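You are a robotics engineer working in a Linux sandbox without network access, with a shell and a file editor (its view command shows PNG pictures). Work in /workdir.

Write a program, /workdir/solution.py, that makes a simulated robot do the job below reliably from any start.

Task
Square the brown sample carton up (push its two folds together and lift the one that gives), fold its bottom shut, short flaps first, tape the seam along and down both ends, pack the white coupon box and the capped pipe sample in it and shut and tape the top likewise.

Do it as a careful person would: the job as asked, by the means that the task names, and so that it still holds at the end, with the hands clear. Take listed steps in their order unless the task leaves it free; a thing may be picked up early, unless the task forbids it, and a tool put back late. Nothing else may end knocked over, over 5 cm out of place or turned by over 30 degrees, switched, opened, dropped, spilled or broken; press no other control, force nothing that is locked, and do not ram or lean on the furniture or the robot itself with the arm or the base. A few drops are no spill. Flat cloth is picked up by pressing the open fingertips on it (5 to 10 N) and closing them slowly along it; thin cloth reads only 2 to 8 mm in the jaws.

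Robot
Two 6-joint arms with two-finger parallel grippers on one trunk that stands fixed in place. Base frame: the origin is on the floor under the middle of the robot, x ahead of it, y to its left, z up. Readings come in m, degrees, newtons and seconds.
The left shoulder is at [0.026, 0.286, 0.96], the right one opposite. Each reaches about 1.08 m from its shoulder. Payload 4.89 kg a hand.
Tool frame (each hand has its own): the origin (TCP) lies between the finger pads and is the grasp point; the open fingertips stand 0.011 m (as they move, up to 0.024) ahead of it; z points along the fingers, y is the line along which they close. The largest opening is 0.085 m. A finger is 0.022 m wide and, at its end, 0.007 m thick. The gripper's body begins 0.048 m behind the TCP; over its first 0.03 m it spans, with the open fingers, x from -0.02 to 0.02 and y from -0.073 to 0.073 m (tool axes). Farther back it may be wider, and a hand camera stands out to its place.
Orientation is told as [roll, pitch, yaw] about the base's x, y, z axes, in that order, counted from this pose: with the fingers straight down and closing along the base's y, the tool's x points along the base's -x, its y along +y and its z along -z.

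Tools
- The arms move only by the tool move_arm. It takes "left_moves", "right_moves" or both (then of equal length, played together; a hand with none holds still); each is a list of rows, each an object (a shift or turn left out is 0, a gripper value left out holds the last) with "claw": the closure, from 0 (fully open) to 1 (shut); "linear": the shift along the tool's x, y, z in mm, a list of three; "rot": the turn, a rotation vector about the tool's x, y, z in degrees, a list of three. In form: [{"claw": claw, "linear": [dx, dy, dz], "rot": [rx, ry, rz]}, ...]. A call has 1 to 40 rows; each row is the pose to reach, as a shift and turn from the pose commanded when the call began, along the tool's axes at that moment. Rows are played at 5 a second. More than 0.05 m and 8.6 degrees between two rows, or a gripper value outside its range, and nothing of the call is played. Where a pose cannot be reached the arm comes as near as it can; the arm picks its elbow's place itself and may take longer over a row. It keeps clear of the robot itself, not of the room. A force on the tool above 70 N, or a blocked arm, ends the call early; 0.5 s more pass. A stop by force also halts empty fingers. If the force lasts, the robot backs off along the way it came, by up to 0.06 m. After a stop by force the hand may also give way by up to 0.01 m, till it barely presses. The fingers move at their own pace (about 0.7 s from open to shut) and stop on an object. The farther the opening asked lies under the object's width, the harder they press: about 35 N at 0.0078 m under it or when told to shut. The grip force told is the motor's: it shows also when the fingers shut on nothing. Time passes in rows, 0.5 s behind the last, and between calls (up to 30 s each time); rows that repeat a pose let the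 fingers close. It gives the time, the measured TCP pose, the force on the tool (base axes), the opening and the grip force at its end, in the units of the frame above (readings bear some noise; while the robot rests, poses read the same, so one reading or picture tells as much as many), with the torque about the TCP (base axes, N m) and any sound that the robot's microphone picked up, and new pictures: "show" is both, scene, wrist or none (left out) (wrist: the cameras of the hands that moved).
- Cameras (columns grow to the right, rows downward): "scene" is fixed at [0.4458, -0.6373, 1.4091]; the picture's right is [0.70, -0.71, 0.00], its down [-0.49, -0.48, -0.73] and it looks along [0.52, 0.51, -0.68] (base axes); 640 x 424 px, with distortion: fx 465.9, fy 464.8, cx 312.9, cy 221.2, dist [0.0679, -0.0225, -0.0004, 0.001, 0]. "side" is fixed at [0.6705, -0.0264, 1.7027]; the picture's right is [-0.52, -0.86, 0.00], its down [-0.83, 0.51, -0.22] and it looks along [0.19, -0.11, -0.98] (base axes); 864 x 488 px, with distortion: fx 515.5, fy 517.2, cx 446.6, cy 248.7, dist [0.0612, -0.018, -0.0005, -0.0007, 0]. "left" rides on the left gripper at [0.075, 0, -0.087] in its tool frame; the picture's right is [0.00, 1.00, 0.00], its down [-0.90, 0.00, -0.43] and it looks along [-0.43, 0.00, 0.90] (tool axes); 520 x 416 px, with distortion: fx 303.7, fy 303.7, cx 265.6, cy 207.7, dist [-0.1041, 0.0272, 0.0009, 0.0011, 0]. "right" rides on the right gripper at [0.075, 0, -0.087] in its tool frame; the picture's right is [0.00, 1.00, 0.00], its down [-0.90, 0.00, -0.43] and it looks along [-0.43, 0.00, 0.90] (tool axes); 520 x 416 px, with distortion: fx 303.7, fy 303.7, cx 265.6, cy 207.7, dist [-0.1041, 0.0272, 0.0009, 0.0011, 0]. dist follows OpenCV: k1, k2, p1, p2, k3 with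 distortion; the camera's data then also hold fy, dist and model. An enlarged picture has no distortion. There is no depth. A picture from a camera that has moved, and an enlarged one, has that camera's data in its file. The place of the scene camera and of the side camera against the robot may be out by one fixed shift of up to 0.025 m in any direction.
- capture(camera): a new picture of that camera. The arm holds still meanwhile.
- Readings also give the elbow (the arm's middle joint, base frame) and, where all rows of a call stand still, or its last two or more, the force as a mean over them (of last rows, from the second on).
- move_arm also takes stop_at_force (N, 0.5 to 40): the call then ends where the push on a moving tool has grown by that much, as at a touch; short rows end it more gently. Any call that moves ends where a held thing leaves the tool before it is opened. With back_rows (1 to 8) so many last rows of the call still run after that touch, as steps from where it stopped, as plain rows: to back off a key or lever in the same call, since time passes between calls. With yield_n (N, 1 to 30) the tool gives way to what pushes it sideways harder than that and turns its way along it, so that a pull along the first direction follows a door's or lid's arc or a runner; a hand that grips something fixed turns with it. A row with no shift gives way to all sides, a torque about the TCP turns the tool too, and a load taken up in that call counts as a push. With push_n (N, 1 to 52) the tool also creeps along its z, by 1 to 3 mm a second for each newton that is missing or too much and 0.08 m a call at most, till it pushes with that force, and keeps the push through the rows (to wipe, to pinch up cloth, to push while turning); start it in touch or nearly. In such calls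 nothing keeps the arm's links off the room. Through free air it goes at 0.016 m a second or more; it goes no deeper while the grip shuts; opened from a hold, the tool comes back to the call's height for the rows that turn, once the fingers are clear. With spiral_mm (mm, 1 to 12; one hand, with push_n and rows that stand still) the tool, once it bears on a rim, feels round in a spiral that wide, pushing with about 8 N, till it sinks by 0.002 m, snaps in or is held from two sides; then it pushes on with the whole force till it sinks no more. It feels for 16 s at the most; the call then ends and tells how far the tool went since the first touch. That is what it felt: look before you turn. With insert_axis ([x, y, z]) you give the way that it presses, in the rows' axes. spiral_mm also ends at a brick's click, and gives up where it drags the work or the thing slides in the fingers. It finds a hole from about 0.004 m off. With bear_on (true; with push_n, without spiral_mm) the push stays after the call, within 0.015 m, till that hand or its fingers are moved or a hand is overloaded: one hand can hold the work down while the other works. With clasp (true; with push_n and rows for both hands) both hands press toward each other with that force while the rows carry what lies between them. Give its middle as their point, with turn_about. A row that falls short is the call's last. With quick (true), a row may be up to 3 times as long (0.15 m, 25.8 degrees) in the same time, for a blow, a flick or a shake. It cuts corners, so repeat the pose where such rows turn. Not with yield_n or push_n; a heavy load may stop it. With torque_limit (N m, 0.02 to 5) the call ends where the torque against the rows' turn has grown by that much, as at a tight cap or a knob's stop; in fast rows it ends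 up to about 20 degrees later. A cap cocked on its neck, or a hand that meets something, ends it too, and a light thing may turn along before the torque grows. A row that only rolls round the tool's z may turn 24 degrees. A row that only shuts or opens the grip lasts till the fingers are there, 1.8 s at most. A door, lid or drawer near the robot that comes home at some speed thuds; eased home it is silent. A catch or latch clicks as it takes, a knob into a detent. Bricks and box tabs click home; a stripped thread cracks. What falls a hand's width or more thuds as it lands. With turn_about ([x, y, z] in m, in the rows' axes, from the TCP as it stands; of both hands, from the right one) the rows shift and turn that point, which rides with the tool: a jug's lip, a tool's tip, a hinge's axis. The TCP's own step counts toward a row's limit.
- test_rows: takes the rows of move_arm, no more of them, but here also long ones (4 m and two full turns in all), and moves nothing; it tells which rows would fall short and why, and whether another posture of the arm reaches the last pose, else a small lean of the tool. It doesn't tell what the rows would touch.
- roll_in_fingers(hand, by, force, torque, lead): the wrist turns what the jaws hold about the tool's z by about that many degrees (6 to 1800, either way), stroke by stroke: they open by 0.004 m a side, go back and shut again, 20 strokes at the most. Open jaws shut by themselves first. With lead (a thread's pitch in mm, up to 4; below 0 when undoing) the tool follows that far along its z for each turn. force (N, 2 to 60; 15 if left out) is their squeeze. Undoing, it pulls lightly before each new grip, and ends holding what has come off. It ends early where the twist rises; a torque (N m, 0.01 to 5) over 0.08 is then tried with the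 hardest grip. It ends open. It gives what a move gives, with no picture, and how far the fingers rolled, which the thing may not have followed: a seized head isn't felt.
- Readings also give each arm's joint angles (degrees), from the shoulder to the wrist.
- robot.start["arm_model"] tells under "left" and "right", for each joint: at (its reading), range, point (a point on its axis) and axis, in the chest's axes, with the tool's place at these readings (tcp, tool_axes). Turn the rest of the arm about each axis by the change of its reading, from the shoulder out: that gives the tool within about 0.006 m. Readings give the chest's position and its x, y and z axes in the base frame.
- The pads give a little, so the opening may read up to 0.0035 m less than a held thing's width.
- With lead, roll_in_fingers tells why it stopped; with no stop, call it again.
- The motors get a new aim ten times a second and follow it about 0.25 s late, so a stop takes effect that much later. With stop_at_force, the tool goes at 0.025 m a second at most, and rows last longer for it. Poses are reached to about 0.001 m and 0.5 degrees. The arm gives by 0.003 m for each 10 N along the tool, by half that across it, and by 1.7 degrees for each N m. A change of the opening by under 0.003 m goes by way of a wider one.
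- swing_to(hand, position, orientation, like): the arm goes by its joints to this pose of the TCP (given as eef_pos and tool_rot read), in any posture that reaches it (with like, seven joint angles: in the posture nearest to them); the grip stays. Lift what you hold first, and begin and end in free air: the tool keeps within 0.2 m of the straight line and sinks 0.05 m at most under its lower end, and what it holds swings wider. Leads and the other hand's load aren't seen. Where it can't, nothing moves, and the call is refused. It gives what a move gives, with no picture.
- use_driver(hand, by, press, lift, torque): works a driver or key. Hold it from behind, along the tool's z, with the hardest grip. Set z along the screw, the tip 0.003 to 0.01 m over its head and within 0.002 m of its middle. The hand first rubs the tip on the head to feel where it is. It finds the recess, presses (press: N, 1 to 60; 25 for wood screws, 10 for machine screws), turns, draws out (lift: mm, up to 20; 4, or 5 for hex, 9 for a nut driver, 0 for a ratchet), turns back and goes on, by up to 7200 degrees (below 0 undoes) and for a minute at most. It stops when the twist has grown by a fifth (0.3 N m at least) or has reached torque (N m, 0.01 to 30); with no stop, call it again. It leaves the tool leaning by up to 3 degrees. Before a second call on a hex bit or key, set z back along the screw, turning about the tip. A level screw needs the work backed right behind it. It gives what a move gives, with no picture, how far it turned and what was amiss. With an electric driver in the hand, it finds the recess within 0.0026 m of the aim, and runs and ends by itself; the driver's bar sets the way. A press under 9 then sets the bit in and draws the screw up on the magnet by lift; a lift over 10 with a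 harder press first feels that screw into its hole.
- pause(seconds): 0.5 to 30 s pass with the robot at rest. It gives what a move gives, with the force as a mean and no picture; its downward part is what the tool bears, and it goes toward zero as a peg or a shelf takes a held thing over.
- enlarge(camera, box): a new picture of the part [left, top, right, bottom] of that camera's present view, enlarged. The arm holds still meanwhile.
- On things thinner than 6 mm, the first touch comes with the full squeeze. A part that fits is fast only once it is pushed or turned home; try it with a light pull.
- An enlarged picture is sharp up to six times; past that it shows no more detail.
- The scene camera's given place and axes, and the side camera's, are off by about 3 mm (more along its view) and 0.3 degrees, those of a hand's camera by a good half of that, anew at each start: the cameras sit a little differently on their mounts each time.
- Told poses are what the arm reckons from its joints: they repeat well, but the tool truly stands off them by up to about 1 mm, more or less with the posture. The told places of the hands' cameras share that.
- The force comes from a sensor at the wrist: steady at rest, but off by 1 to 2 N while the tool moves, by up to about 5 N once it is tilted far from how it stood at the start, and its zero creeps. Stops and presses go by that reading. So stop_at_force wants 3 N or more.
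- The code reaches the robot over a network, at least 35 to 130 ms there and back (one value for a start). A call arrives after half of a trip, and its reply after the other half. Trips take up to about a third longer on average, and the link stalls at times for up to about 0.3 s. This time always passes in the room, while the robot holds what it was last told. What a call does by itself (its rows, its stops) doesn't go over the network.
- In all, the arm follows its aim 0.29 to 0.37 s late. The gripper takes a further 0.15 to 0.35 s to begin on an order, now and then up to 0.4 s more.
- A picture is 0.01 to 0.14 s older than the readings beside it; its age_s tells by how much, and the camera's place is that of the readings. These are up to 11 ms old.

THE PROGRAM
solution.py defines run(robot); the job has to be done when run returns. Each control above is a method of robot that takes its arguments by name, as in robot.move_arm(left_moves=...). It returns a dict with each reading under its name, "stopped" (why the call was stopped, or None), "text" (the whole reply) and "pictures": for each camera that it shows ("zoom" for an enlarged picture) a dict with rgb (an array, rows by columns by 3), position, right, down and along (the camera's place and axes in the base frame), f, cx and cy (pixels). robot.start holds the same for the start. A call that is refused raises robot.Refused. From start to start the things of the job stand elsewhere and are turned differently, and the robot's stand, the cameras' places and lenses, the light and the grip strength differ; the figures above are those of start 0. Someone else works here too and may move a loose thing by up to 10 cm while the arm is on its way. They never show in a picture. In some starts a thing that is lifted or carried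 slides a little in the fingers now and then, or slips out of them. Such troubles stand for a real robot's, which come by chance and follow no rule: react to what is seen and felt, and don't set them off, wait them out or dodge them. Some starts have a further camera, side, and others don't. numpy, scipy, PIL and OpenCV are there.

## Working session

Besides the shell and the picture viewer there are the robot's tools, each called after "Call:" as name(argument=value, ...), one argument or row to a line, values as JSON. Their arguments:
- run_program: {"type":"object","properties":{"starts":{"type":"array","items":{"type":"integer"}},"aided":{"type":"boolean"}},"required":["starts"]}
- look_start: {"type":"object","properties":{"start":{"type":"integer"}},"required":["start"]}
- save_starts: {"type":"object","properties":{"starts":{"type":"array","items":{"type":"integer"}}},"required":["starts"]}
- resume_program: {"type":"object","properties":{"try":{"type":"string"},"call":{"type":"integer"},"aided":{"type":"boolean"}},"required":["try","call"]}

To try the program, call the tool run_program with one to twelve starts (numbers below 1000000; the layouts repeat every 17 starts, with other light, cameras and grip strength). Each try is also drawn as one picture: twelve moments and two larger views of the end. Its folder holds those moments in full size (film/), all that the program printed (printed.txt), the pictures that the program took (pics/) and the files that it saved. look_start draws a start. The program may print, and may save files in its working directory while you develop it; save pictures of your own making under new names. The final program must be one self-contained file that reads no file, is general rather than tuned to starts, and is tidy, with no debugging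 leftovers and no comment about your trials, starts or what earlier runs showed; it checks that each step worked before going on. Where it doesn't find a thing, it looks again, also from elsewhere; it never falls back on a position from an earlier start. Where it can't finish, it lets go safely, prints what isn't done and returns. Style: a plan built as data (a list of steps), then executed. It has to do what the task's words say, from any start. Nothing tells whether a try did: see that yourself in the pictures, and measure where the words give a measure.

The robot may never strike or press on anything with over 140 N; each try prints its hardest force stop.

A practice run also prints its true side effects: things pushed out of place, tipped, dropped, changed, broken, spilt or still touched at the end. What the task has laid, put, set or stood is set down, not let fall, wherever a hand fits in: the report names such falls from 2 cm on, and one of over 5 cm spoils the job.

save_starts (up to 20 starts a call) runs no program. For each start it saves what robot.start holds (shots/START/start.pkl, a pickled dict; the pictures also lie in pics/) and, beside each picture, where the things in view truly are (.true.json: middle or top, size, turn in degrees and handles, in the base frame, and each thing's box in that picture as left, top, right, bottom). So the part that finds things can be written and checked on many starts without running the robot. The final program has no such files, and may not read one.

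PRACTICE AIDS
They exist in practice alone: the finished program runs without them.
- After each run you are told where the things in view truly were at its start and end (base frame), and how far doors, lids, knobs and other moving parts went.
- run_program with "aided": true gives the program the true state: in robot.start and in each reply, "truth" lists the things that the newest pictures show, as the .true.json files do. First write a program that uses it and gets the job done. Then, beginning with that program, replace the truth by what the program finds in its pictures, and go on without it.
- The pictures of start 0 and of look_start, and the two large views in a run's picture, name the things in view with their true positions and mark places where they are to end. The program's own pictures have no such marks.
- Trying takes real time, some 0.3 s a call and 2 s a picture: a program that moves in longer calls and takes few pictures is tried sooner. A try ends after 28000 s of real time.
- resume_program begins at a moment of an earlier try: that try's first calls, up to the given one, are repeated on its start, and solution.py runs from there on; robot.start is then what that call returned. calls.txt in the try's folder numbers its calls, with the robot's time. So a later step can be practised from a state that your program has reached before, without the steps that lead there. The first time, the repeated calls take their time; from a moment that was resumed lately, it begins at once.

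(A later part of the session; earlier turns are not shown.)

```bash
cd /workdir && cat src/eyes.py && sed -n 1,330p src/job.py
```

```text
MODELS = {thing: [model_of(rest) for rest in range(len(thing.rests))]
          for thing, model_of in ((BOX, box_model), (PIPE, pipe_model), (GUN, gun_model))}
TURN_RANGES = {BOX: (90, 90), PIPE: (0, 90), GUN: (180,) * 4}
LEAST_SCORE = {BOX: 0.33, PIPE: 0.42, GUN: 0.35, Carton: 0.15}
SURE_MARGIN = 0.12


class Eyes:
    """Finds the things of the job in the pictures of the hands' cameras."""

    def __init__(self, robot, arms):
        self.robot, self.arms = robot, arms

    def views(self, hands):
        return [View(self.robot.capture(camera=hand)["pictures"][hand], self.arms.measured(hand), self.arms.opening(hand))
                for hand in hands]

    def find_carton(self, shapes, views, middle, reach):
        """The shape that fits best and its place, or None."""
        score, place, shape = max(((*locate(views, carton_model(shape), middle, reach), shape) for shape in shapes),
                                  key=lambda found: found[0])
        return (shape, place) if score > LEAST_SCORE[Carton] else None

    def find_thing(self, thing, views, near, reach, floor=TABLE):
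        """How a thing lies within reach of a point, or None."""
        best, lie = LEAST_SCORE[thing], None
        for rest, model in enumerate(MODELS[thing]):
            score, place = locate(views, model, (*near[:2], 0), (reach, reach, TURN_RANGES[thing][rest]), floor)
            if score > best:
                best, lie = score, Lie(thing, rest, place)
            if rest == 0 and score > LEAST_SCORE[thing] + SURE_MARGIN:
                break
        return lie

    def gun_in_hand(self):
        """The right hand's pose on the gun, from the outline of the handle in its own camera."""
        view, = self.views([RIGHT])
        rays = view.red_outline(300)
        camera = inverse(self.arms.measured(RIGHT)) @ view.camera
        depths = np.geomspace(0.012, 0.2, 120)

        def grasp(shift):
            return pose(GUN.grasp[:3, 3] + shift[:3] / 1000, rot(Y, shift[3]) @ GUN.grasp[:3, :3])

        def misses(shift):
            points = apply(grasp(shift) @ camera, rays[:, None] * depths[:, None])
            beyond = abs(points - GUN.handle) - GUN.handle_half_size + GUN.handle_rounding
            distance = np.linalg.norm(np.maximum(beyond, 0), axis=2) + np.minimum(beyond.max(axis=2), 0)
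            return ((distance - GUN.handle_rounding) / depths).min(axis=1) * view.picture["f"]

        def fit(guess):
            bounds = ((-50, -10, -15, -45), (20, 10, 30, 15))
            rough = least_squares(misses, guess, bounds=bounds, loss="soft_l1")
            return least_squares(misses, rough.x, bounds=bounds, loss="cauchy", f_scale=1.5)

        best = min(map(fit, ([0, 0, 0, 0], [-10, 0, 18, -28])), key=lambda result: result.cost)
        return grasp(best.x * [1, 0, 1, 1])

    def taped_shares(self, carton, place, end, views):
        """How much tape shows on one end wall, along the seam and on the other end wall, each from 0 to 1."""
        frame = on_table(place) @ pose(carton.middle_height() * Z, carton.attitude)
        tracks = np.array([apply(frame, tape_track(end, y * TAPE_WIDTH)) for y in (0, -0.9, 0.9)])
        shares = []
        for face in range(3):
            points = np.linspace(tracks[:, face], tracks[:, face + 1], 12)[2:-2]
            normal = frame[:3, :3] @ (-X, Z if end == TOP else -Z, X)[face]
            facing = [view for view in views if unit(view.camera[:3, 3] - points[0, 0]) @ normal > 0.1]
            tints = np.reshape([view.yellowness(points) for view in facing], (-1, *points.shape[:2]))
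            shares.append((tints[..., 0] - tints[..., 1:].mean(axis=2) > 0.2).any(axis=0).mean())
        return shares


# ---------------------------------------------------------------- the bench

WORK_X = 0.735
CLEAR_HEIGHT = TABLE + 0.32
SEARCH_POINTS = {LEFT: [(0.82, 0.15), (0.8, -0.02), (0.9, 0.35), (0.68, 0.3)],
                 RIGHT: [(0.78, -0.5), (0.88, -0.25), (0.8, -0.72)]}


def for_both(function):
    return {hand: function(hand) for hand in HANDS}


def gaps(points, others):
    """The distance from each of the points to the nearest of the others."""
    return np.linalg.norm(points[:, None] - others[None], axis=2).min(axis=1)


class Bench:
    """What is known of the things on the table, and the moves for looking at them."""

    def __init__(self, robot):
        self.arms = Arms(robot)
        self.eyes = Eyes(robot, self.arms)
        self.carton = Carton(LYING)
        self.carton_place = None
        self.outcomes = []
        self.lies = {}
        self.packed = {}
        self.gun_home = None
        self.gun_grasp = GUN.grasp
        self.spot = np.array([WORK_X, -0.15, 0.0])

    def lift_clear(self, hands):
        told = self.arms.told
        self.arms.move({h: raised(told[h], max(0, CLEAR_HEIGHT - told[h][2, 3])) for h in hands})

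    def withdraw(self, hands=HANDS):
        """Lifts the hands clear and brings them, open, to where they overlook the work spot."""
        self.lift_clear(hands)
        self.arms.go({h: pose([self.spot[0] - 0.1, self.spot[1] + SIDE[h] * 0.2, TABLE + 0.42],
                              rot(X, -28 * SIDE[h]) @ pitched(5)) for h in hands}, claw=0.0, hold=2)
        self.arms.resync(hands)

    def view_of(self, hand, point, slant=0):
        """Takes a hand over a point of the table, or slanted to one side of it, for a picture."""
        self.lift_clear([hand])
        position = [min(point[0] - 0.13, 0.85), point[1] - 0.36 * sin(slant), CLEAR_HEIGHT]
        self.arms.move({hand: pose(position, rot(X, slant) @ pitched(8))}, claw=0.0, hold=2)
        return self.eyes.views([hand])[0]

    def see_carton(self, *shapes):
        """Steps back and looks where the carton is and which of the shapes it has; returns that shape."""
        shapes = shapes or [self.carton]
        whole_table = ((0.82, -0.15, 0), (0.2, 0.35, 50))
        area = whole_table if self.carton_place is None else (self.carton_place, (0.11, 0.11, 25))
        self.withdraw()
        found = self.eyes.find_carton(shapes, self.eyes.views(HANDS), *area)
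        if found is None:
            views = [self.view_of(hand, (0.8, -0.15 + 0.2 * SIDE[hand])) for hand in (RIGHT, LEFT)]
            found = self.eyes.find_carton(shapes, views, *whole_table)
        if found is None:
            raise Failed("the carton is nowhere in sight")
        self.carton, self.carton_place = found
        return self.carton

    def see(self, thing, hand):
        """Looks for a thing near its last place; if it is not there, searches the table from above."""
        eyes = self.eyes
        lie = eyes.find_thing(thing, eyes.views([hand]), self.lies[thing].place, 0.11) if thing in self.lies else None
        for point in SEARCH_POINTS[hand]:
            lie = lie or eyes.find_thing(thing, [self.view_of(hand, point)], point, 0.3)
        if lie is None:
            raise Failed(f"the {thing.name} is nowhere in sight")
        self.lies[thing] = lie
        return lie

    def close_in(self, thing, hand, choose_grip, opening):
        """Hovers over a thing until a look from there confirms its place, then lowers the open fingers around it."""
        for _ in range(5):
            before = self.lies[thing]
            grip = choose_grip(before)
            self.arms.go({hand: [raised(grip, z) for z in (0.2, 0.08)]}, claw=claw_for(opening), hold=2)
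            now = self.see(thing, hand)
            if now.rest == before.rest and gaps(now.outline(), before.outline()).max() < 0.008:
                grip = choose_grip(now)
                self.arms.go({hand: raised(grip, 0.07)})
                self.arms.go({hand: grip}, stop_at_force=8)
                return grip
        raise Failed(f"the {thing.name} does not stay in its place")

    def obstacles(self, but):
        """Points on the carton and on the loose things but one."""
        frame = raised(on_table(self.carton_place), self.carton.middle_height())
        a, b, _, d = apply(frame, self.carton.panels()).transpose(1, 0, 2)
        return np.vstack([a + s * (b - a) + t * (d - a) for s in np.linspace(0, 1, 15) for t in np.linspace(0, 1, 7)]
                         + [apply(lie.frame(), thing.hull) for thing, lie in self.lies.items() if thing is not but])


def survey(bench):
    bench.see_carton()
    bench.gun_home = bench.see(GUN, RIGHT).place
    for sample in SAMPLES:
        bench.see(sample, LEFT)
    gun_edge = bench.lies[GUN].outline()[:, 1].max()
    bench.spot[1] = np.clip(-0.05, gun_edge + 0.3, gun_edge + 0.58)


def check_survey(bench):
    if bench.carton_place is None or any(thing not in bench.lies for thing in (GUN, *SAMPLES)):
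        raise Failed("not all things were found")


def check_shape(bench):
    """Makes sure that the carton has the first of the shapes that the step can leave."""
    if bench.see_carton(*bench.outcomes) is not bench.outcomes[0]:
        raise Failed("the carton does not have the shape that it should")


# ---------------------------------------------------------------- the samples

HAND_BALLS = np.array([(0, 0.043, 0.005, 0.012), (0, -0.043, 0.005, 0.012), (0, 0.05, -0.055, 0.025),
                       (0, -0.05, -0.055, 0.025), (0, 0, -0.11, 0.05), (0.075, 0, -0.1, 0.03)])


def sample_grip(bench, lie):
    """The most upright grip that is in reach and keeps the hand off the other things."""
    x, y, yaw = lie.place
    if lie.is_round():
        yaws = [(turn, abs(turn) / 30) for turn in range(-110, 71, 20)]
    else:
        yaws = [(wrap(yaw + skew + 20, 180) - 20, 2 * abs(skew)) for skew in (0, -14, 14, -28, 28)]
    obstacles = bench.obstacles(but=lie.thing)
    options = []
    for pitch, (turn, cost) in itertools.product((0, 15, 30, 45), yaws):
        depth = max(0.021, lie.size()[2] - 0.024) - 0.006 * sin(pitch)
        grip = fingertips_at([x, y, TABLE + lie.size()[2] - depth], rot(Z, turn) @ pitched(pitch), 0.4)
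        crowding = (HAND_BALLS[:, 3] - gaps(apply(grip, HAND_BALLS[:, :3]), obstacles)).max()
        options.append((pitch + cost + 4000 * max(0, crowding), grip))
    for _, grip in sorted(options, key=lambda option: option[0]):
        if bench.arms.reaches(LEFT, [raised(grip, 0.09), grip]):
            return grip
    raise Failed(f"the {lie.thing.name} is out of reach")


def pick(bench, sample):
    grip = bench.close_in(sample, LEFT, lambda lie: sample_grip(bench, lie), 0.078)
    bench.arms.grip([LEFT], sample, bench.lies[sample].size()[1])
    return grip


def put_aside(bench, sample, grip, height):
    """Carries the gripped sample to a free place beside the work spot."""
    arms, lie = bench.arms, bench.lies[sample]
    obstacles = bench.obstacles(but=sample)[:, :2]
    goals = [replace(lie, place=bench.spot + [dx, 0.245, 0]) for dx in (-0.05, 0.07, 0.01, -0.08, 0.12)]
    goal = max(goals, key=lambda option: min(gaps(option.outline(), obstacles).min(), 0.045))
    yaw = np.degrees(np.arctan2(-grip[0, 1], grip[1, 1]))
    put = on_table(goal.place) @ inverse(on_table([*lie.place[:2], yaw])) @ grip
    arms.go({LEFT: [raised(grip, height), raised(put, height), raised(put, 0.02)]}, speed=0.12, hold=1)
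    bench.lies[sample] = goal
    arms.move({LEFT: raised(put, -0.004)}, speed=0.015, stop_at_force=4)
    arms.set_claw([LEFT], claw_for(0.07))
    arms.go({LEFT: raised(put, 0.09)}, hold=2)
    bench.see(sample, LEFT)


def in_the_way(bench):
    """The samples that lie on the work spot, or too far off to be taken straight from above."""
    lies = sorted((bench.lies[sample] for sample in SAMPLES), key=lambda lie: -lie.place[1])
    return [lie.thing for lie in lies
            if lie.outline()[:, 1].min() < bench.spot[1] + 0.2 or apart(lie.place, bench.arms.feet[LEFT]) > 0.86]


def make_room(bench):
    for sample in in_the_way(bench):
        put_aside(bench, sample, pick(bench, sample), 0.055)


def check_room(bench):
    for sample in SAMPLES:
        bench.view_of(LEFT, bench.lies[sample].place)
        bench.see(sample, LEFT)
    if in_the_way(bench):
        raise Failed("a sample still lies in the way")


def over_carton(bench, height, tilt=0):
    """The left hand over the middle of the open carton, tilted about its knuckles."""
    return on_table(bench.carton_place) @ pose(Z * (height + 0.074), rot(Y, tilt) @ leaning(LEFT, 0)) @ pose(0.074 * Z)


def pack(bench, sample):
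    """Sets a sample down on the carton's floor, beside the middle, on the side that is still free."""
    arms = bench.arms
    bench.view_of(LEFT, bench.lies[sample].place)
    bench.see(sample, LEFT)
    grip = pick(bench, sample)
    if grip[2, 2] > -0.99:
        put_aside(bench, sample, grip, 0.2)
        grip = pick(bench, sample)
    far_side_taken = any(lie.place[0] > bench.carton_place[0] for lie in bench.packed.values())

    def inside(height, tilt):
        return over_carton(bench, grip[2, 3] - TABLE + 3 * CARD + height, tilt if far_side_taken else -tilt)

    arms.go({LEFT: [raised(grip, 0.2), inside(0.19, 0)]}, hold=1)
    arms.go({LEFT: [inside(0.05, 0), inside(0.04, 20)]}, spin=15, stop_at_force=12)
    if not arms.move({LEFT: inside(0.01, 20)}, stop_at_force=10):
        arms.move({LEFT: inside(-0.01, 20)}, speed=0.012, stop_at_force=4)
    arms.set_claw([LEFT], claw_for(bench.lies[sample].size()[1] + 0.01))
    way_out = [inside(0.012, 17), inside(0.035, 14), inside(0.06, 0), inside(0.19, 0)]
    arms.go({LEFT: [T for T in way_out if T[2, 3] > arms.told[LEFT][2, 3]]}, speed=0.06)


def check_packed(bench, sample):
    bench.see_carton()
    bench.arms.go({LEFT: [over_carton(bench, z) for z in (0.3, 0.23)]}, hold=2)
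    lie = bench.eyes.find_thing(sample, bench.eyes.views([LEFT]), bench.carton_place, 0.085, TABLE + 2 * CARD)
    bench.withdraw()
    if lie is None:
        raise Failed(f"the {sample.name} does not show in the carton")
    bench.packed[sample] = lie
    del bench.lies[sample]


# ---------------------------------------------------------------- squaring up and turning

def blank_place(bench):
    return bench.spot - [0, HALF_WIDTH, 0]


def slide_blank(bench):
    """Slides the flat carton to the work spot under the fingertips of both hands."""
    arms = bench.arms

    def finger(hand, frame, height):
        point = apply(frame, [0, 0.14 * SIDE[hand], 0.0105 - 0.002 * SIDE[hand] + height])
        return fingertips_at(point, rot(Z, -50 * SIDE[hand]) @ pitched(35), 1.0, 1)

    bench.see_carton()
    start, goal = on_table(bench.carton_place), on_table(blank_place(bench))
    arms.go(for_both(lambda h: [finger(h, start, z) for z in (0.12, 0.05)]), claw=1.0, hold=1)
    arms.go(for_both(lambda h: finger(h, start, 0.012)), stop_at_force=10)
    arms.go(for_both(lambda h: finger(h, start, -0.004)), speed=0.03, hold=2)
    arms.go(for_both(lambda h: [finger(h, blend(start, goal, t), -0.004) for t in np.linspace(0, 1, 9)]),
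            speed=0.08, hold=2)
    bench.carton_place = blank_place(bench)


def check_blank(bench):
    bench.see_carton()
    if apart(bench.carton_place, blank_place(bench)) > 0.025 or abs(bench.carton_place[2]) > 7:
        raise Failed("the flat carton is not on the work spot")


def push_folds(bench):
    """Pushes the two folds together and lifts the one that gives, until the carton is square."""
    arms = bench.arms
    frame = on_table(bench.carton_place) @ pose([0, HALF_WIDTH, 0])

    def finger(hand, corner, squeeze):
        if hand == LEFT:
            lean = np.interp(corner, [45, 80], [0, 28])
            height = 0.002 + 2 * FINGER_HALF_WIDTH * sin(lean)
            y = HALF_LENGTH + CARD * sin(corner) - squeeze
        else:
            lean = 0
            height = 2 * HALF_WIDTH * sin(corner) + CARD * (1 - cos(corner)) - np.interp(corner, [10, 50], [0.0032, 0.011])
            y = -HALF_LENGTH - 2 * HALF_WIDTH * cos(corner) - CARD * sin(corner) + squeeze
        return frame @ fingertips_at([0, y, height], leaning(hand, lean), 0.4, -1)

    arms.go(for_both(lambda h: [raised(finger(h, FLAT, -0.01), z) for z in (0.15, 0.06)]), claw=0.4, hold=1)
    arms.go(for_both(lambda h: finger(h, FLAT, -0.01)), stop_at_force=8)
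    arms.go(for_both(lambda h: finger(h, FLAT, 0.015)), speed=0.02, hold=2)
    arms.go(for_both(lambda h: finger(h, 10, 0.015)), speed=0.015, hold=2)
    arms.go(for_both(lambda h: finger(h, 15, 0.006)), speed=0.02, hold=2)
    for a, b in ((15, 45), (45, 70), (70, 92)):
        arms.go(for_both(lambda h: [finger(h, w, 0.005) for w in np.linspace(a, b, 7)]), speed=0.06, hold=2)
    arms.go(for_both(lambda h: [finger(h, w, 0.003) for w in np.linspace(92, 25, 14)]), speed=0.06, hold=2)
    arms.go(for_both(lambda h: finger(h, 25, -0.012)), speed=0.06)


def check_opened(bench):
    if bench.see_carton(*[replace(bench.carton, corner=w) for w in (FLAT, *range(24, 52, 3))]).corner == FLAT:
        raise Failed("the carton still lies flat")


def stand_up(bench):
    """By its short bottom flaps, bends the carton past square so that it stays square, and stands it bottom up."""
    arms, lying = bench.arms, bench.carton
    square = replace(lying, corner=SQUARE)
    bench.outcomes = [square.turned(Y, 90), *[replace(lying, corner=w) for w in range(27, 112, 7)]]
    frame = on_table(bench.carton_place) @ pose([0, HALF_WIDTH * cos(lying.corner), 0])

    def on_flap(hand, corner, twist=0):
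        middle = np.array([-0.1, SIDE[hand] * HALF_LENGTH - HALF_WIDTH * cos(corner), CARD + HALF_WIDTH * sin(corner)])
        wall = rot(X, 90 - corner - twist)
        return frame @ pose(middle + wall @ [0, SIDE[hand] * CARD / 2, SIDE[hand] * 0.004], wall @ pitched(62))

    def bend(corners, twist=0):
        arms.go(for_both(lambda h: [raised(on_flap(h, w, twist), 0.005) for w in corners]), spin=25, hold=3)

    back = pose([0, 0, -0.062])
    arms.go(for_both(lambda h: [raised(on_flap(h, lying.corner) @ back, z) for z in (0.12, 0)]), claw=0.68, hold=1)
    arms.go(for_both(lambda h: on_flap(h, lying.corner)), stop_at_force=8)
    arms.grip(HANDS, lying, CARD)
    bend(np.linspace(lying.corner, 135, 16))
    bend([135], twist=2)
    bend(np.linspace(135, SQUARE, 8))
    grips = for_both(lambda h: inverse(raised(frame, square.middle_height())) @ on_flap(h, SQUARE))
    roll_over(bench, square, grips, bench.spot - 0.03 * X)
    arms.set_claw(HANDS, 0.55)


def roll_over(bench, carton, grips, place):
    """Tips the held carton away from the robot by a quarter turn, just clear of the table."""
    def hand_at(hand, angle, clearance):
        height = carton.turned(Y, angle).middle_height() + clearance
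        return on_table(place) @ pose(Z * height, rot(Y, angle)) @ grips[hand]

    bench.arms.go(for_both(lambda h: [hand_at(h, a, 0.008) for a in range(0, 91, 5)]), speed=0.1, spin=25, hold=2)
    bench.arms.go(for_both(lambda h: hand_at(h, 90, 0.001)), speed=0.02, hold=2)
    bench.carton_place = place.copy()


def tip_over(bench):
    """Clasps the carton's long walls between the hands and tips it by a quarter turn."""
    arms, carton = bench.arms, bench.carton
    bench.outcomes = [carton.turned(Y, 90), carton]
    middle = raised(on_table(bench.carton_place), carton.middle_height())
```

```bash
cd /workdir && sed -n 331,720p src/job.py
```

```text
    def clasp(hand, clearance):
        point = SIDE[hand] * (HALF_WIDTH + CARD + clearance) * Y + 0.01 * carton.attitude[:, 2]
        return fingertips_at(point, rot(Y, -60) @ leaning(hand, 42), 0.35, -1)

    arms.go(for_both(lambda h: raised(middle @ clasp(h, 0.03), 0.15)), claw=0.35, hold=1)
    arms.go(for_both(lambda h: middle @ clasp(h, 0.03)), stop_at_force=12)
    arms.go(for_both(lambda h: middle @ clasp(h, -0.005)), speed=0.03, hold=2)
    roll_over(bench, carton, for_both(lambda h: clasp(h, -0.005)), bench.spot)
    arms.go(for_both(lambda h: pose(SIDE[h] * 0.035 * Y) @ arms.told[h]), speed=0.04)


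def swing(bench, degrees):
    """Turns the standing carton on the table by one of its upright long flaps."""
    arms, carton = bench.arms, bench.carton
    bench.outcomes = [carton.turned(Z, degrees), carton]
    grip = pose(axes=rot(Z, 0 if degrees > 0 else 90)) @ pose(
        [0, HALF_WIDTH + CARD / 2, carton.middle_height() + LONG_HINGE + 0.058], FINGERS_DOWN)
    start, goal = on_table(bench.carton_place), on_table(bench.spot + [0, 0, degrees])
    arms.go({LEFT: raised(start @ grip, 0.06)}, claw=0.5, hold=1)
    arms.go({LEFT: start @ grip}, stop_at_force=6)
    arms.grip([LEFT], carton, CARD)
    arms.go({LEFT: [blend(start, goal, t) @ grip for t in np.linspace(0, 1, 13)]}, spin=30, hold=2)
    arms.set_claw([LEFT], 0.5)
    bench.carton_place = bench.spot.copy()


# ---------------------------------------------------------------- the flaps

def reach_for_flaps(bench, offset, hinge, lean, claw):
    """Lowers each hand outside the flap on its side; returns the move that bends both flaps through some angles."""
    frame = raised(on_table(bench.carton_place), bench.carton.middle_height() + hinge)

    def pusher(hand, angle):
        side, axes = SIDE[hand], leaning(hand, lean(angle))
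        flap = rot(X, side * angle)
        out = side * flap[:, 1]
        standoff = CARD / 2 + FINGER_HALF_WIDTH * abs(out @ axes[:, 0])
        return frame @ fingertips_at(side * (offset + CARD / 2) * Y + 0.055 * flap[:, 2] + standoff * out, axes, claw)

    def sweep(start, end, **options):
        bench.arms.go(for_both(lambda h: [pusher(h, a) for a in np.linspace(start, end, 13)]), speed=0.08, **options)

    bench.arms.go(for_both(lambda h: raised(pusher(h, -25), 0.06)), claw=claw, hold=1)
    bench.arms.go(for_both(lambda h: pusher(h, -25)), stop_at_force=12)
    return sweep


def fold_short_flaps(bench, end):
    """Bends the short flaps far enough in for them to spring back to level."""
    bench.outcomes = [bench.carton.folded(end, angle, OPEN) for angle in (SHUT, 50, OPEN)]
    sweep = reach_for_flaps(bench, HALF_LENGTH, SHORT_HINGE, lambda angle: np.interp(angle, [0, 150], [25, 4]), 1.0)
    sweep(-25, 90, hold=2)
    sweep(90, 160, hold=3)
    sweep(160, 60)


def fold_long_flaps(bench, end):
    """Presses the long flaps shut; they spring back to half shut."""
    bench.outcomes = [bench.carton.folded(end, SHUT, angle) for angle in (HALF_SHUT, OPEN)]
    sweep = reach_for_flaps(bench, HALF_WIDTH, LONG_HINGE, lambda angle: 35, 0.3)
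    sweep(-25, 60, stop_at_force=20, hold=2)
    sweep(60, 97, hold=3)
    sweep(97, 25)


# ---------------------------------------------------------------- the tape gun

HANDLE_WIDTH = 2 * GUN.handle_half_size[1]
# For each rest of a fallen gun: the heading at which it is tipped, and the attitude from which it settles in the next.
TIPPING = {Gun.FLAT: (0, None),
           Gun.ON_ROLL: (-25, rot(Y, -7) @ rot(X, -30)),
           Gun.FACE_DOWN: (-25, rot(Y, -10) @ rot(X, -102)),
           Gun.ON_ROLLER: (25, rot(Y, 1) @ rot(X, 33))}


def inspect_gun(bench):
    """Looks how the gun lies; from three sides if it does not lie flat."""
    bench.view_of(RIGHT, apply(bench.lies[GUN].frame(), GUN.middle))
    lie = bench.see(GUN, RIGHT)
    if lie.rest != Gun.FLAT:
        views = [bench.view_of(RIGHT, apply(lie.frame(), GUN.middle), slant) for slant in (-20, 30, 0)]
        bench.lies[GUN] = bench.eyes.find_thing(GUN, views, lie.place, 0.08) or lie
    return bench.lies[GUN]


def lies_ready(bench, lie):
    return lie.rest == Gun.FLAT and abs(wrap(lie.place[2])) < 50 and apart(lie.place, bench.gun_home) < 0.17


def right_gun(bench):
    """Makes sure that the gun lies flat near its home, with its handle toward the robot."""
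    for _ in range(6):
        if lies_ready(bench, inspect_gun(bench)):
            return
        tow_gun(bench, bench.lies[GUN])
    raise Failed("the tape gun does not come to lie flat")


def tow_gun(bench, lie):
    """Slides a fallen gun home by its handle, turns it, and tips it one rest nearer to lying flat."""
    arms, rest = bench.arms, GUN.rests[lie.rest]
    heading, tipped = TIPPING[lie.rest]
    yaw = lie.place[2]
    turn = wrap(heading - yaw)
    attitudes = [rot(Z, yaw + a) @ rest[:3, :3] for a in np.linspace(0, np.clip(turn, -120, 120), 9)]
    if abs(turn) <= 120 and tipped is not None:
        attitudes += [rot(Z, heading) @ blend(rest, pose(axes=tipped), t)[:3, :3] for t in np.linspace(0.1, 1, 10)]
    clearing = np.array([WORK_X + 0.045, bench.gun_home[1] + 0.06, 0])
    way = [on_table(clearing - attitude @ GUN.middle * [1, 1, 0]) @ raised(GUN.resting(attitude), 0.002)
           for attitude in attitudes]
    handle = apply(lie.frame(), GUN.handle + 0.015 * X)
    for pitch, flip in ((15, 0), (0, 0), (0, 180), (-20, 0), (15, 180)):
        grip = pose(handle + 0.004 * Z, rot(Z, yaw) @ pitched(pitch) @ rot(Z, flip))
        poses = [frame @ inverse(lie.frame()) @ grip for frame in way]
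        if arms.reaches(RIGHT, [raised(grip, 0.14), grip, *poses]):
            break
    else:
        raise Failed("the fallen tape gun is out of reach")
    arms.move({RIGHT: raised(grip, 0.26)}, claw=claw_for(0.07))
    arms.go({RIGHT: raised(grip, 0.2)}, hold=1)
    arms.go({RIGHT: grip}, stop_at_force=10)
    arms.grip([RIGHT], GUN, 2 * abs(rest[1, :3]) @ GUN.handle_half_size)
    bench.lies[GUN] = replace(lie, place=clearing)
    stop = arms.move({RIGHT: poses}, spin=15, stop_at_force=15, hold=1)
    arms.set_claw([RIGHT], claw_for(0.06))
    arms.go({RIGHT: arms.told[RIGHT] @ pose(-0.07 * Z)}, speed=0.05)
    if stop:
        raise Failed("towing the gun ended early: " + stop)


def take_gun(bench):
    def grasp(lie):
        if not lies_ready(bench, lie):
            raise Failed("the tape gun does not lie ready")
        return lie.frame() @ GUN.grasp

    right_gun(bench)
    grip = bench.close_in(GUN, RIGHT, grasp, 0.06)
    bench.gun_grasp = GUN.grasp
    bench.arms.grip([RIGHT], GUN, HANDLE_WIDTH)
    bench.arms.go({RIGHT: raised(grip, 0.25)}, speed=0.12, hold=2)
    measure_gun(bench)


def measure_gun(bench):
    """Measures how the gun sits in the fingers, and makes sure that it sits well enough to tape with."""
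    bench.gun_grasp = bench.eyes.gun_in_hand()
    slid = np.linalg.norm((bench.gun_grasp - GUN.grasp)[:3, 3])
    turned = np.linalg.norm(turn_between(bench.gun_grasp, GUN.grasp))
    if slid > 0.015 or turned > 16 or abs(bench.arms.opening(RIGHT) - HANDLE_WIDTH) > 0.002:
        raise Failed("the tape gun has slipped in the fingers")


def lay_gun_down(bench):
    """Lowers the gun at its home until it lies; the table levels it if it has sagged in the fingers."""
    arms, home = bench.arms, on_table(bench.gun_home)
    turned = np.linalg.norm(turn_between(bench.gun_grasp, GUN.grasp))
    put = home @ blend(GUN.grasp, bench.gun_grasp, 10 / max(turned, 10))
    sag = TABLE - apply(put @ inverse(bench.gun_grasp), GUN.hull)[:, 2].min()
    bench.lies[GUN] = Lie(GUN, Gun.FLAT, bench.gun_home)
    arms.go({RIGHT: [raised(put, z) for z in (0.28, 0.08 + sag)]}, speed=0.15, hold=2)
    arms.move({RIGHT: raised(put, -0.015)}, speed=0.02, stop_at_force=7)
    arms.set_claw([RIGHT], claw_for(0.06))
    bench.lift_clear([RIGHT])


def check_gun(bench):
    if not lies_ready(bench, bench.see(GUN, RIGHT)):
        raise Failed("the tape gun is not back in its place")
    bench.see_carton()


class Taping:
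    """One strip of tape: up the far end wall, along the seam toward the robot, and down the near end wall.

    Places are those of the gun's roller, from the middle of the shut flaps; lean tips the gun's handle toward the robot.
    """
    WALL = HALF_LENGTH + CARD + GUN.roller_radius
    UPRIGHT, TRAILING = 8, 55
    NOSE_DOWN = np.column_stack([-Z, X, -Y])

    def __init__(self, bench):
        self.bench, self.arms = bench, bench.arms
        self.top = raised(on_table(bench.carton_place), bench.carton.middle_height() + LONG_HINGE + CARD / 2)
        self.free = np.zeros(3)

    def gun(self, x, z, lean, y=0.0):
        roller = self.top @ pose([x, y, z], rot(Y, -lean) @ self.NOSE_DOWN)
        return roller @ pose(-GUN.roller - GUN.height * Z) @ self.bench.gun_grasp

    def on_seam(self, height):
        return self.top @ fingertips_at([-0.05, 0, height], rot(Z, -45) @ pitched(40), 0.0, 1)

    def beside_seam(self, height):
        return self.top @ fingertips_at([0.02, 0.04, height], leaning(LEFT, 50), 0.0, 1)

    def pressing(self, normal):
        return (self.arms.force(RIGHT) - self.free) @ self.top[:3, :3] @ normal

    def roll(self, points, normal, depth, force, give):
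        """Rolls through points (x, z, lean) of a face, keeping the roller pressed on it; returns the last depth."""
        heard = self.arms.sounds.count("rip")
        for x, z, lean in points:
            for _ in range(10):
                self.arms.go({RIGHT: self.gun(x - depth * normal[0], z - depth * normal[2], lean)},
                             speed=0.03, spin=15, hold=2)
                depth += np.clip((force - self.pressing(normal)) * give, -0.003, 0.003)
                if 0.8 * force < self.pressing(normal) < 2 * force:
                    break
            else:
                raise Failed("the roller does not bear on the carton")
        if self.arms.sounds.count("rip") == heard:
            raise Failed("no tape was heard coming off the roll")
        return depth

    def hold_flaps_shut(self):
        self.arms.go({RIGHT: self.gun(0.05, 0.07, self.UPRIGHT, -0.2)}, hold=2)
        measure_gun(self.bench)
        self.arms.go({LEFT: self.on_seam(0.08)}, claw=0.0, hold=2)
        self.arms.press_down(LEFT, self.on_seam, 24)

    def up_the_far_wall(self):
        arms, wall, lean, radius = self.arms, self.WALL, self.UPRIGHT, GUN.roller_radius
        arms.go({RIGHT: self.gun(wall + 0.02, 0.05, lean)}, speed=0.12, hold=1)
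        measure_gun(self.bench)
        arms.go({RIGHT: self.gun(wall + 0.015, -0.047, lean)}, speed=0.08, hold=4)
        self.free = arms.force(RIGHT)
        depth = self.roll([(wall, z, lean) for z in np.linspace(-0.047, -0.008, 4)], X, 0.002, 6.5, 0.0009)
        arms.go({RIGHT: [self.gun(wall - radius + (radius - depth) * cos(a), 0.0105 * sin(a), lean)
                         for a in (0, 30, 60, 90)]}, speed=0.02)

    def along_the_seam(self):
        """Rolls to the near edge, and on until the roller is felt to leave it; returns that x."""
        arms, z = self.arms, GUN.roller_radius
        measure_gun(self.bench)
        depth = self.roll([(x, z, self.UPRIGHT) for x in np.linspace(0.104, 0.02, 6)], Z, 0.002, 7.0, 0.0003)
        arms.go({LEFT: [self.on_seam(0.04), pose(0.1 * Y) @ self.beside_seam(0.05)]}, speed=0.1)
        arms.go({RIGHT: self.gun(0.02, z - depth, self.UPRIGHT)})
        depth = self.roll(np.linspace((0, z, 15), (-0.097, z, self.TRAILING), 7), Z, depth, 7.0, 0.0004)
        arms.go({LEFT: [self.beside_seam(0.04), self.beside_seam(0.008)]}, speed=0.1, hold=2)
        arms.press_down(LEFT, self.beside_seam, 22)
        hardest = 0
        for x in np.arange(-0.1, -0.128, -0.003):
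            arms.go({RIGHT: self.gun(x, z - depth, self.TRAILING)}, speed=0.02, hold=2)
            hardest = max(hardest, self.pressing(Z))
            if self.pressing(Z) < hardest - 4:
                break
        return x

    def down_the_near_wall(self, edge):
        """Returns the x at which the roller presses on the wall."""
        wall, lean = edge - 0.011, self.TRAILING
        self.arms.go({RIGHT: [self.gun(wall + 0.003, 0.005, lean), self.gun(wall - 0.001, -0.002, lean)]},
                     speed=0.02, hold=4)
        self.free = self.arms.force(RIGHT)
        return wall + self.roll([(wall, z, lean) for z in np.linspace(-0.006, -0.041, 4)], -X, 0.002, 6.5, 0.0006)

    def cut(self, x):
        """Tips the gun until its blade bites through the tape."""
        for lean in range(47, 30, -2):
            self.arms.go({RIGHT: self.gun(x, np.interp(lean, [33, 45], [-0.032, -0.041]), lean)}, spin=15, hold=2)
            if tape_is_cut(self.bench):
                return
        raise Failed("the blade did not cut the tape")

    def leave(self):
        self.arms.go({RIGHT: self.gun(-self.WALL - 0.035, -0.04, 45)}, speed=0.05)
        self.bench.withdraw([LEFT])
        self.arms.go({RIGHT: [self.gun(-self.WALL - 0.035, 0.05, 35), self.gun(-0.03, 0.06, 25, -0.2)]}, hold=2)
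        self.bench.gun_grasp = self.bench.eyes.gun_in_hand()


def tape_is_cut(bench):
    """Whether the last sound that the tape made was that of the blade."""
    return [sound for sound in bench.arms.sounds if sound in ("rip", "snap")][-1:] == ["snap"]


def tape(bench, end):
    bench.outcomes = [bench.carton.folded(end, SHUT, angle) for angle in (SHUT, HALF_SHUT)]
    take_gun(bench)
    strip = Taping(bench)
    strip.hold_flaps_shut()
    strip.up_the_far_wall()
    edge = strip.along_the_seam()
    strip.cut(strip.down_the_near_wall(edge))
    strip.leave()
    lay_gun_down(bench)


def check_tape(bench, end):
    """Makes sure that the flaps stay shut and that cut tape shows along the seam and down both ends."""
    check_shape(bench)
    top = raised(on_table(bench.carton_place), bench.carton.middle_height() + LONG_HINGE)
    views = bench.eyes.views(HANDS)
    for hand, lookout in ((RIGHT, pose([-0.15, -0.03, 0.09], pitched(15))),
                          (LEFT, pose([0.13, 0.09, 0.07], rot(Z, -150) @ pitched(-10)))):
        bench.arms.move({hand: top @ lookout}, hold=2)
        views += bench.eyes.views([hand])
        bench.withdraw([hand])
    if min(bench.eyes.taped_shares(bench.carton, bench.carton_place, end, views)) < 0.8:
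        raise Failed("the tape does not show all along the seam and down both ends")
    if not tape_is_cut(bench):
        raise Failed("the tape is not cut off")


# ---------------------------------------------------------------- the plan

ATTEMPTS = 5
Step = namedtuple("Step", "name do check")


def shutting(end):
    return [Step(f"fold the {end}'s short flaps", partial(fold_short_flaps, end=end), check_shape),
            Step(f"turn the {end} seam toward the robot", partial(swing, degrees=-90), check_shape),
            Step(f"fold the {end}'s long flaps", partial(fold_long_flaps, end=end), check_shape),
            Step(f"tape the {end}", partial(tape, end=end), partial(check_tape, end=end)),
            Step(f"leave the tape gun in its place after the {end}", right_gun, check_gun)]


PLAN = [Step("find the things", survey, check_survey),
        Step("make room", make_room, check_room),
        Step("slide the flat carton between the hands", slide_blank, check_blank),
        Step("push the folds together", push_folds, check_opened),
        Step("set the carton square and stand it bottom up", stand_up, check_shape),
        *shutting(BOTTOM),
        Step("tip the carton on its end", tip_over, check_shape),
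        Step("tip the carton upright", tip_over, check_shape),
        Step("turn the carton crosswise", partial(swing, degrees=90), check_shape),
        *[Step(f"pack the {sample.name}", partial(pack, sample=sample), partial(check_packed, sample=sample))
          for sample in SAMPLES],
        *shutting(TOP)]


def let_go(bench):
    """Sets down what the hands hold and takes them clear."""
    arms = bench.arms
    if arms.load(RIGHT) is GUN:
        arms.move({RIGHT: raised(arms.told[RIGHT], 0.08)}, speed=0.05)
    if arms.load(LEFT) in SAMPLES:
        bench.lift_clear([LEFT])
        put = pose([*bench.lies[arms.load(LEFT)].place[:2], TABLE + 0.025], arms.told[LEFT][:3, :3])
        arms.move({LEFT: raised(put, 0.24)}, hold=1)
        arms.move({LEFT: put}, stop_at_force=5)
    arms.set_claw([hand for hand in HANDS if arms.load(hand) is not GUN], claw_for(0.06))
    bench.lift_clear(HANDS)
    bench.withdraw([LEFT])
    if arms.load(RIGHT) is GUN:
        arms.move({RIGHT: raised(arms.told[RIGHT], max(0, TABLE + 0.42 - arms.told[RIGHT][2, 3]))})
        lay_gun_down(bench)
    bench.withdraw([RIGHT])


def succeeds(action, bench, name):
    try:
        action(bench)
    except (Failed, bench.arms.robot.Refused) as problem:
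        print(f"Trouble at '{name}': {problem}")
        return False
    return True


def carry_out(step, bench):
    """Repeats a step until its check passes; tells whether it has."""
    for _ in range(ATTEMPTS):
        if not succeeds(step.do, bench, step.name) and not any(succeeds(let_go, bench, "let go") for _ in range(3)):
            return False
        if succeeds(step.check, bench, step.name):
            return True
    return False


def run(robot):
    bench = Bench(robot)
    for k, step in enumerate(PLAN):
        if not carry_out(step, bench):
            succeeds(let_go, bench, "let go")
            print("Not done: " + "; ".join(left.name for left in PLAN[k:]) + ".")
            return
    print("The carton is packed, shut and taped.")
```

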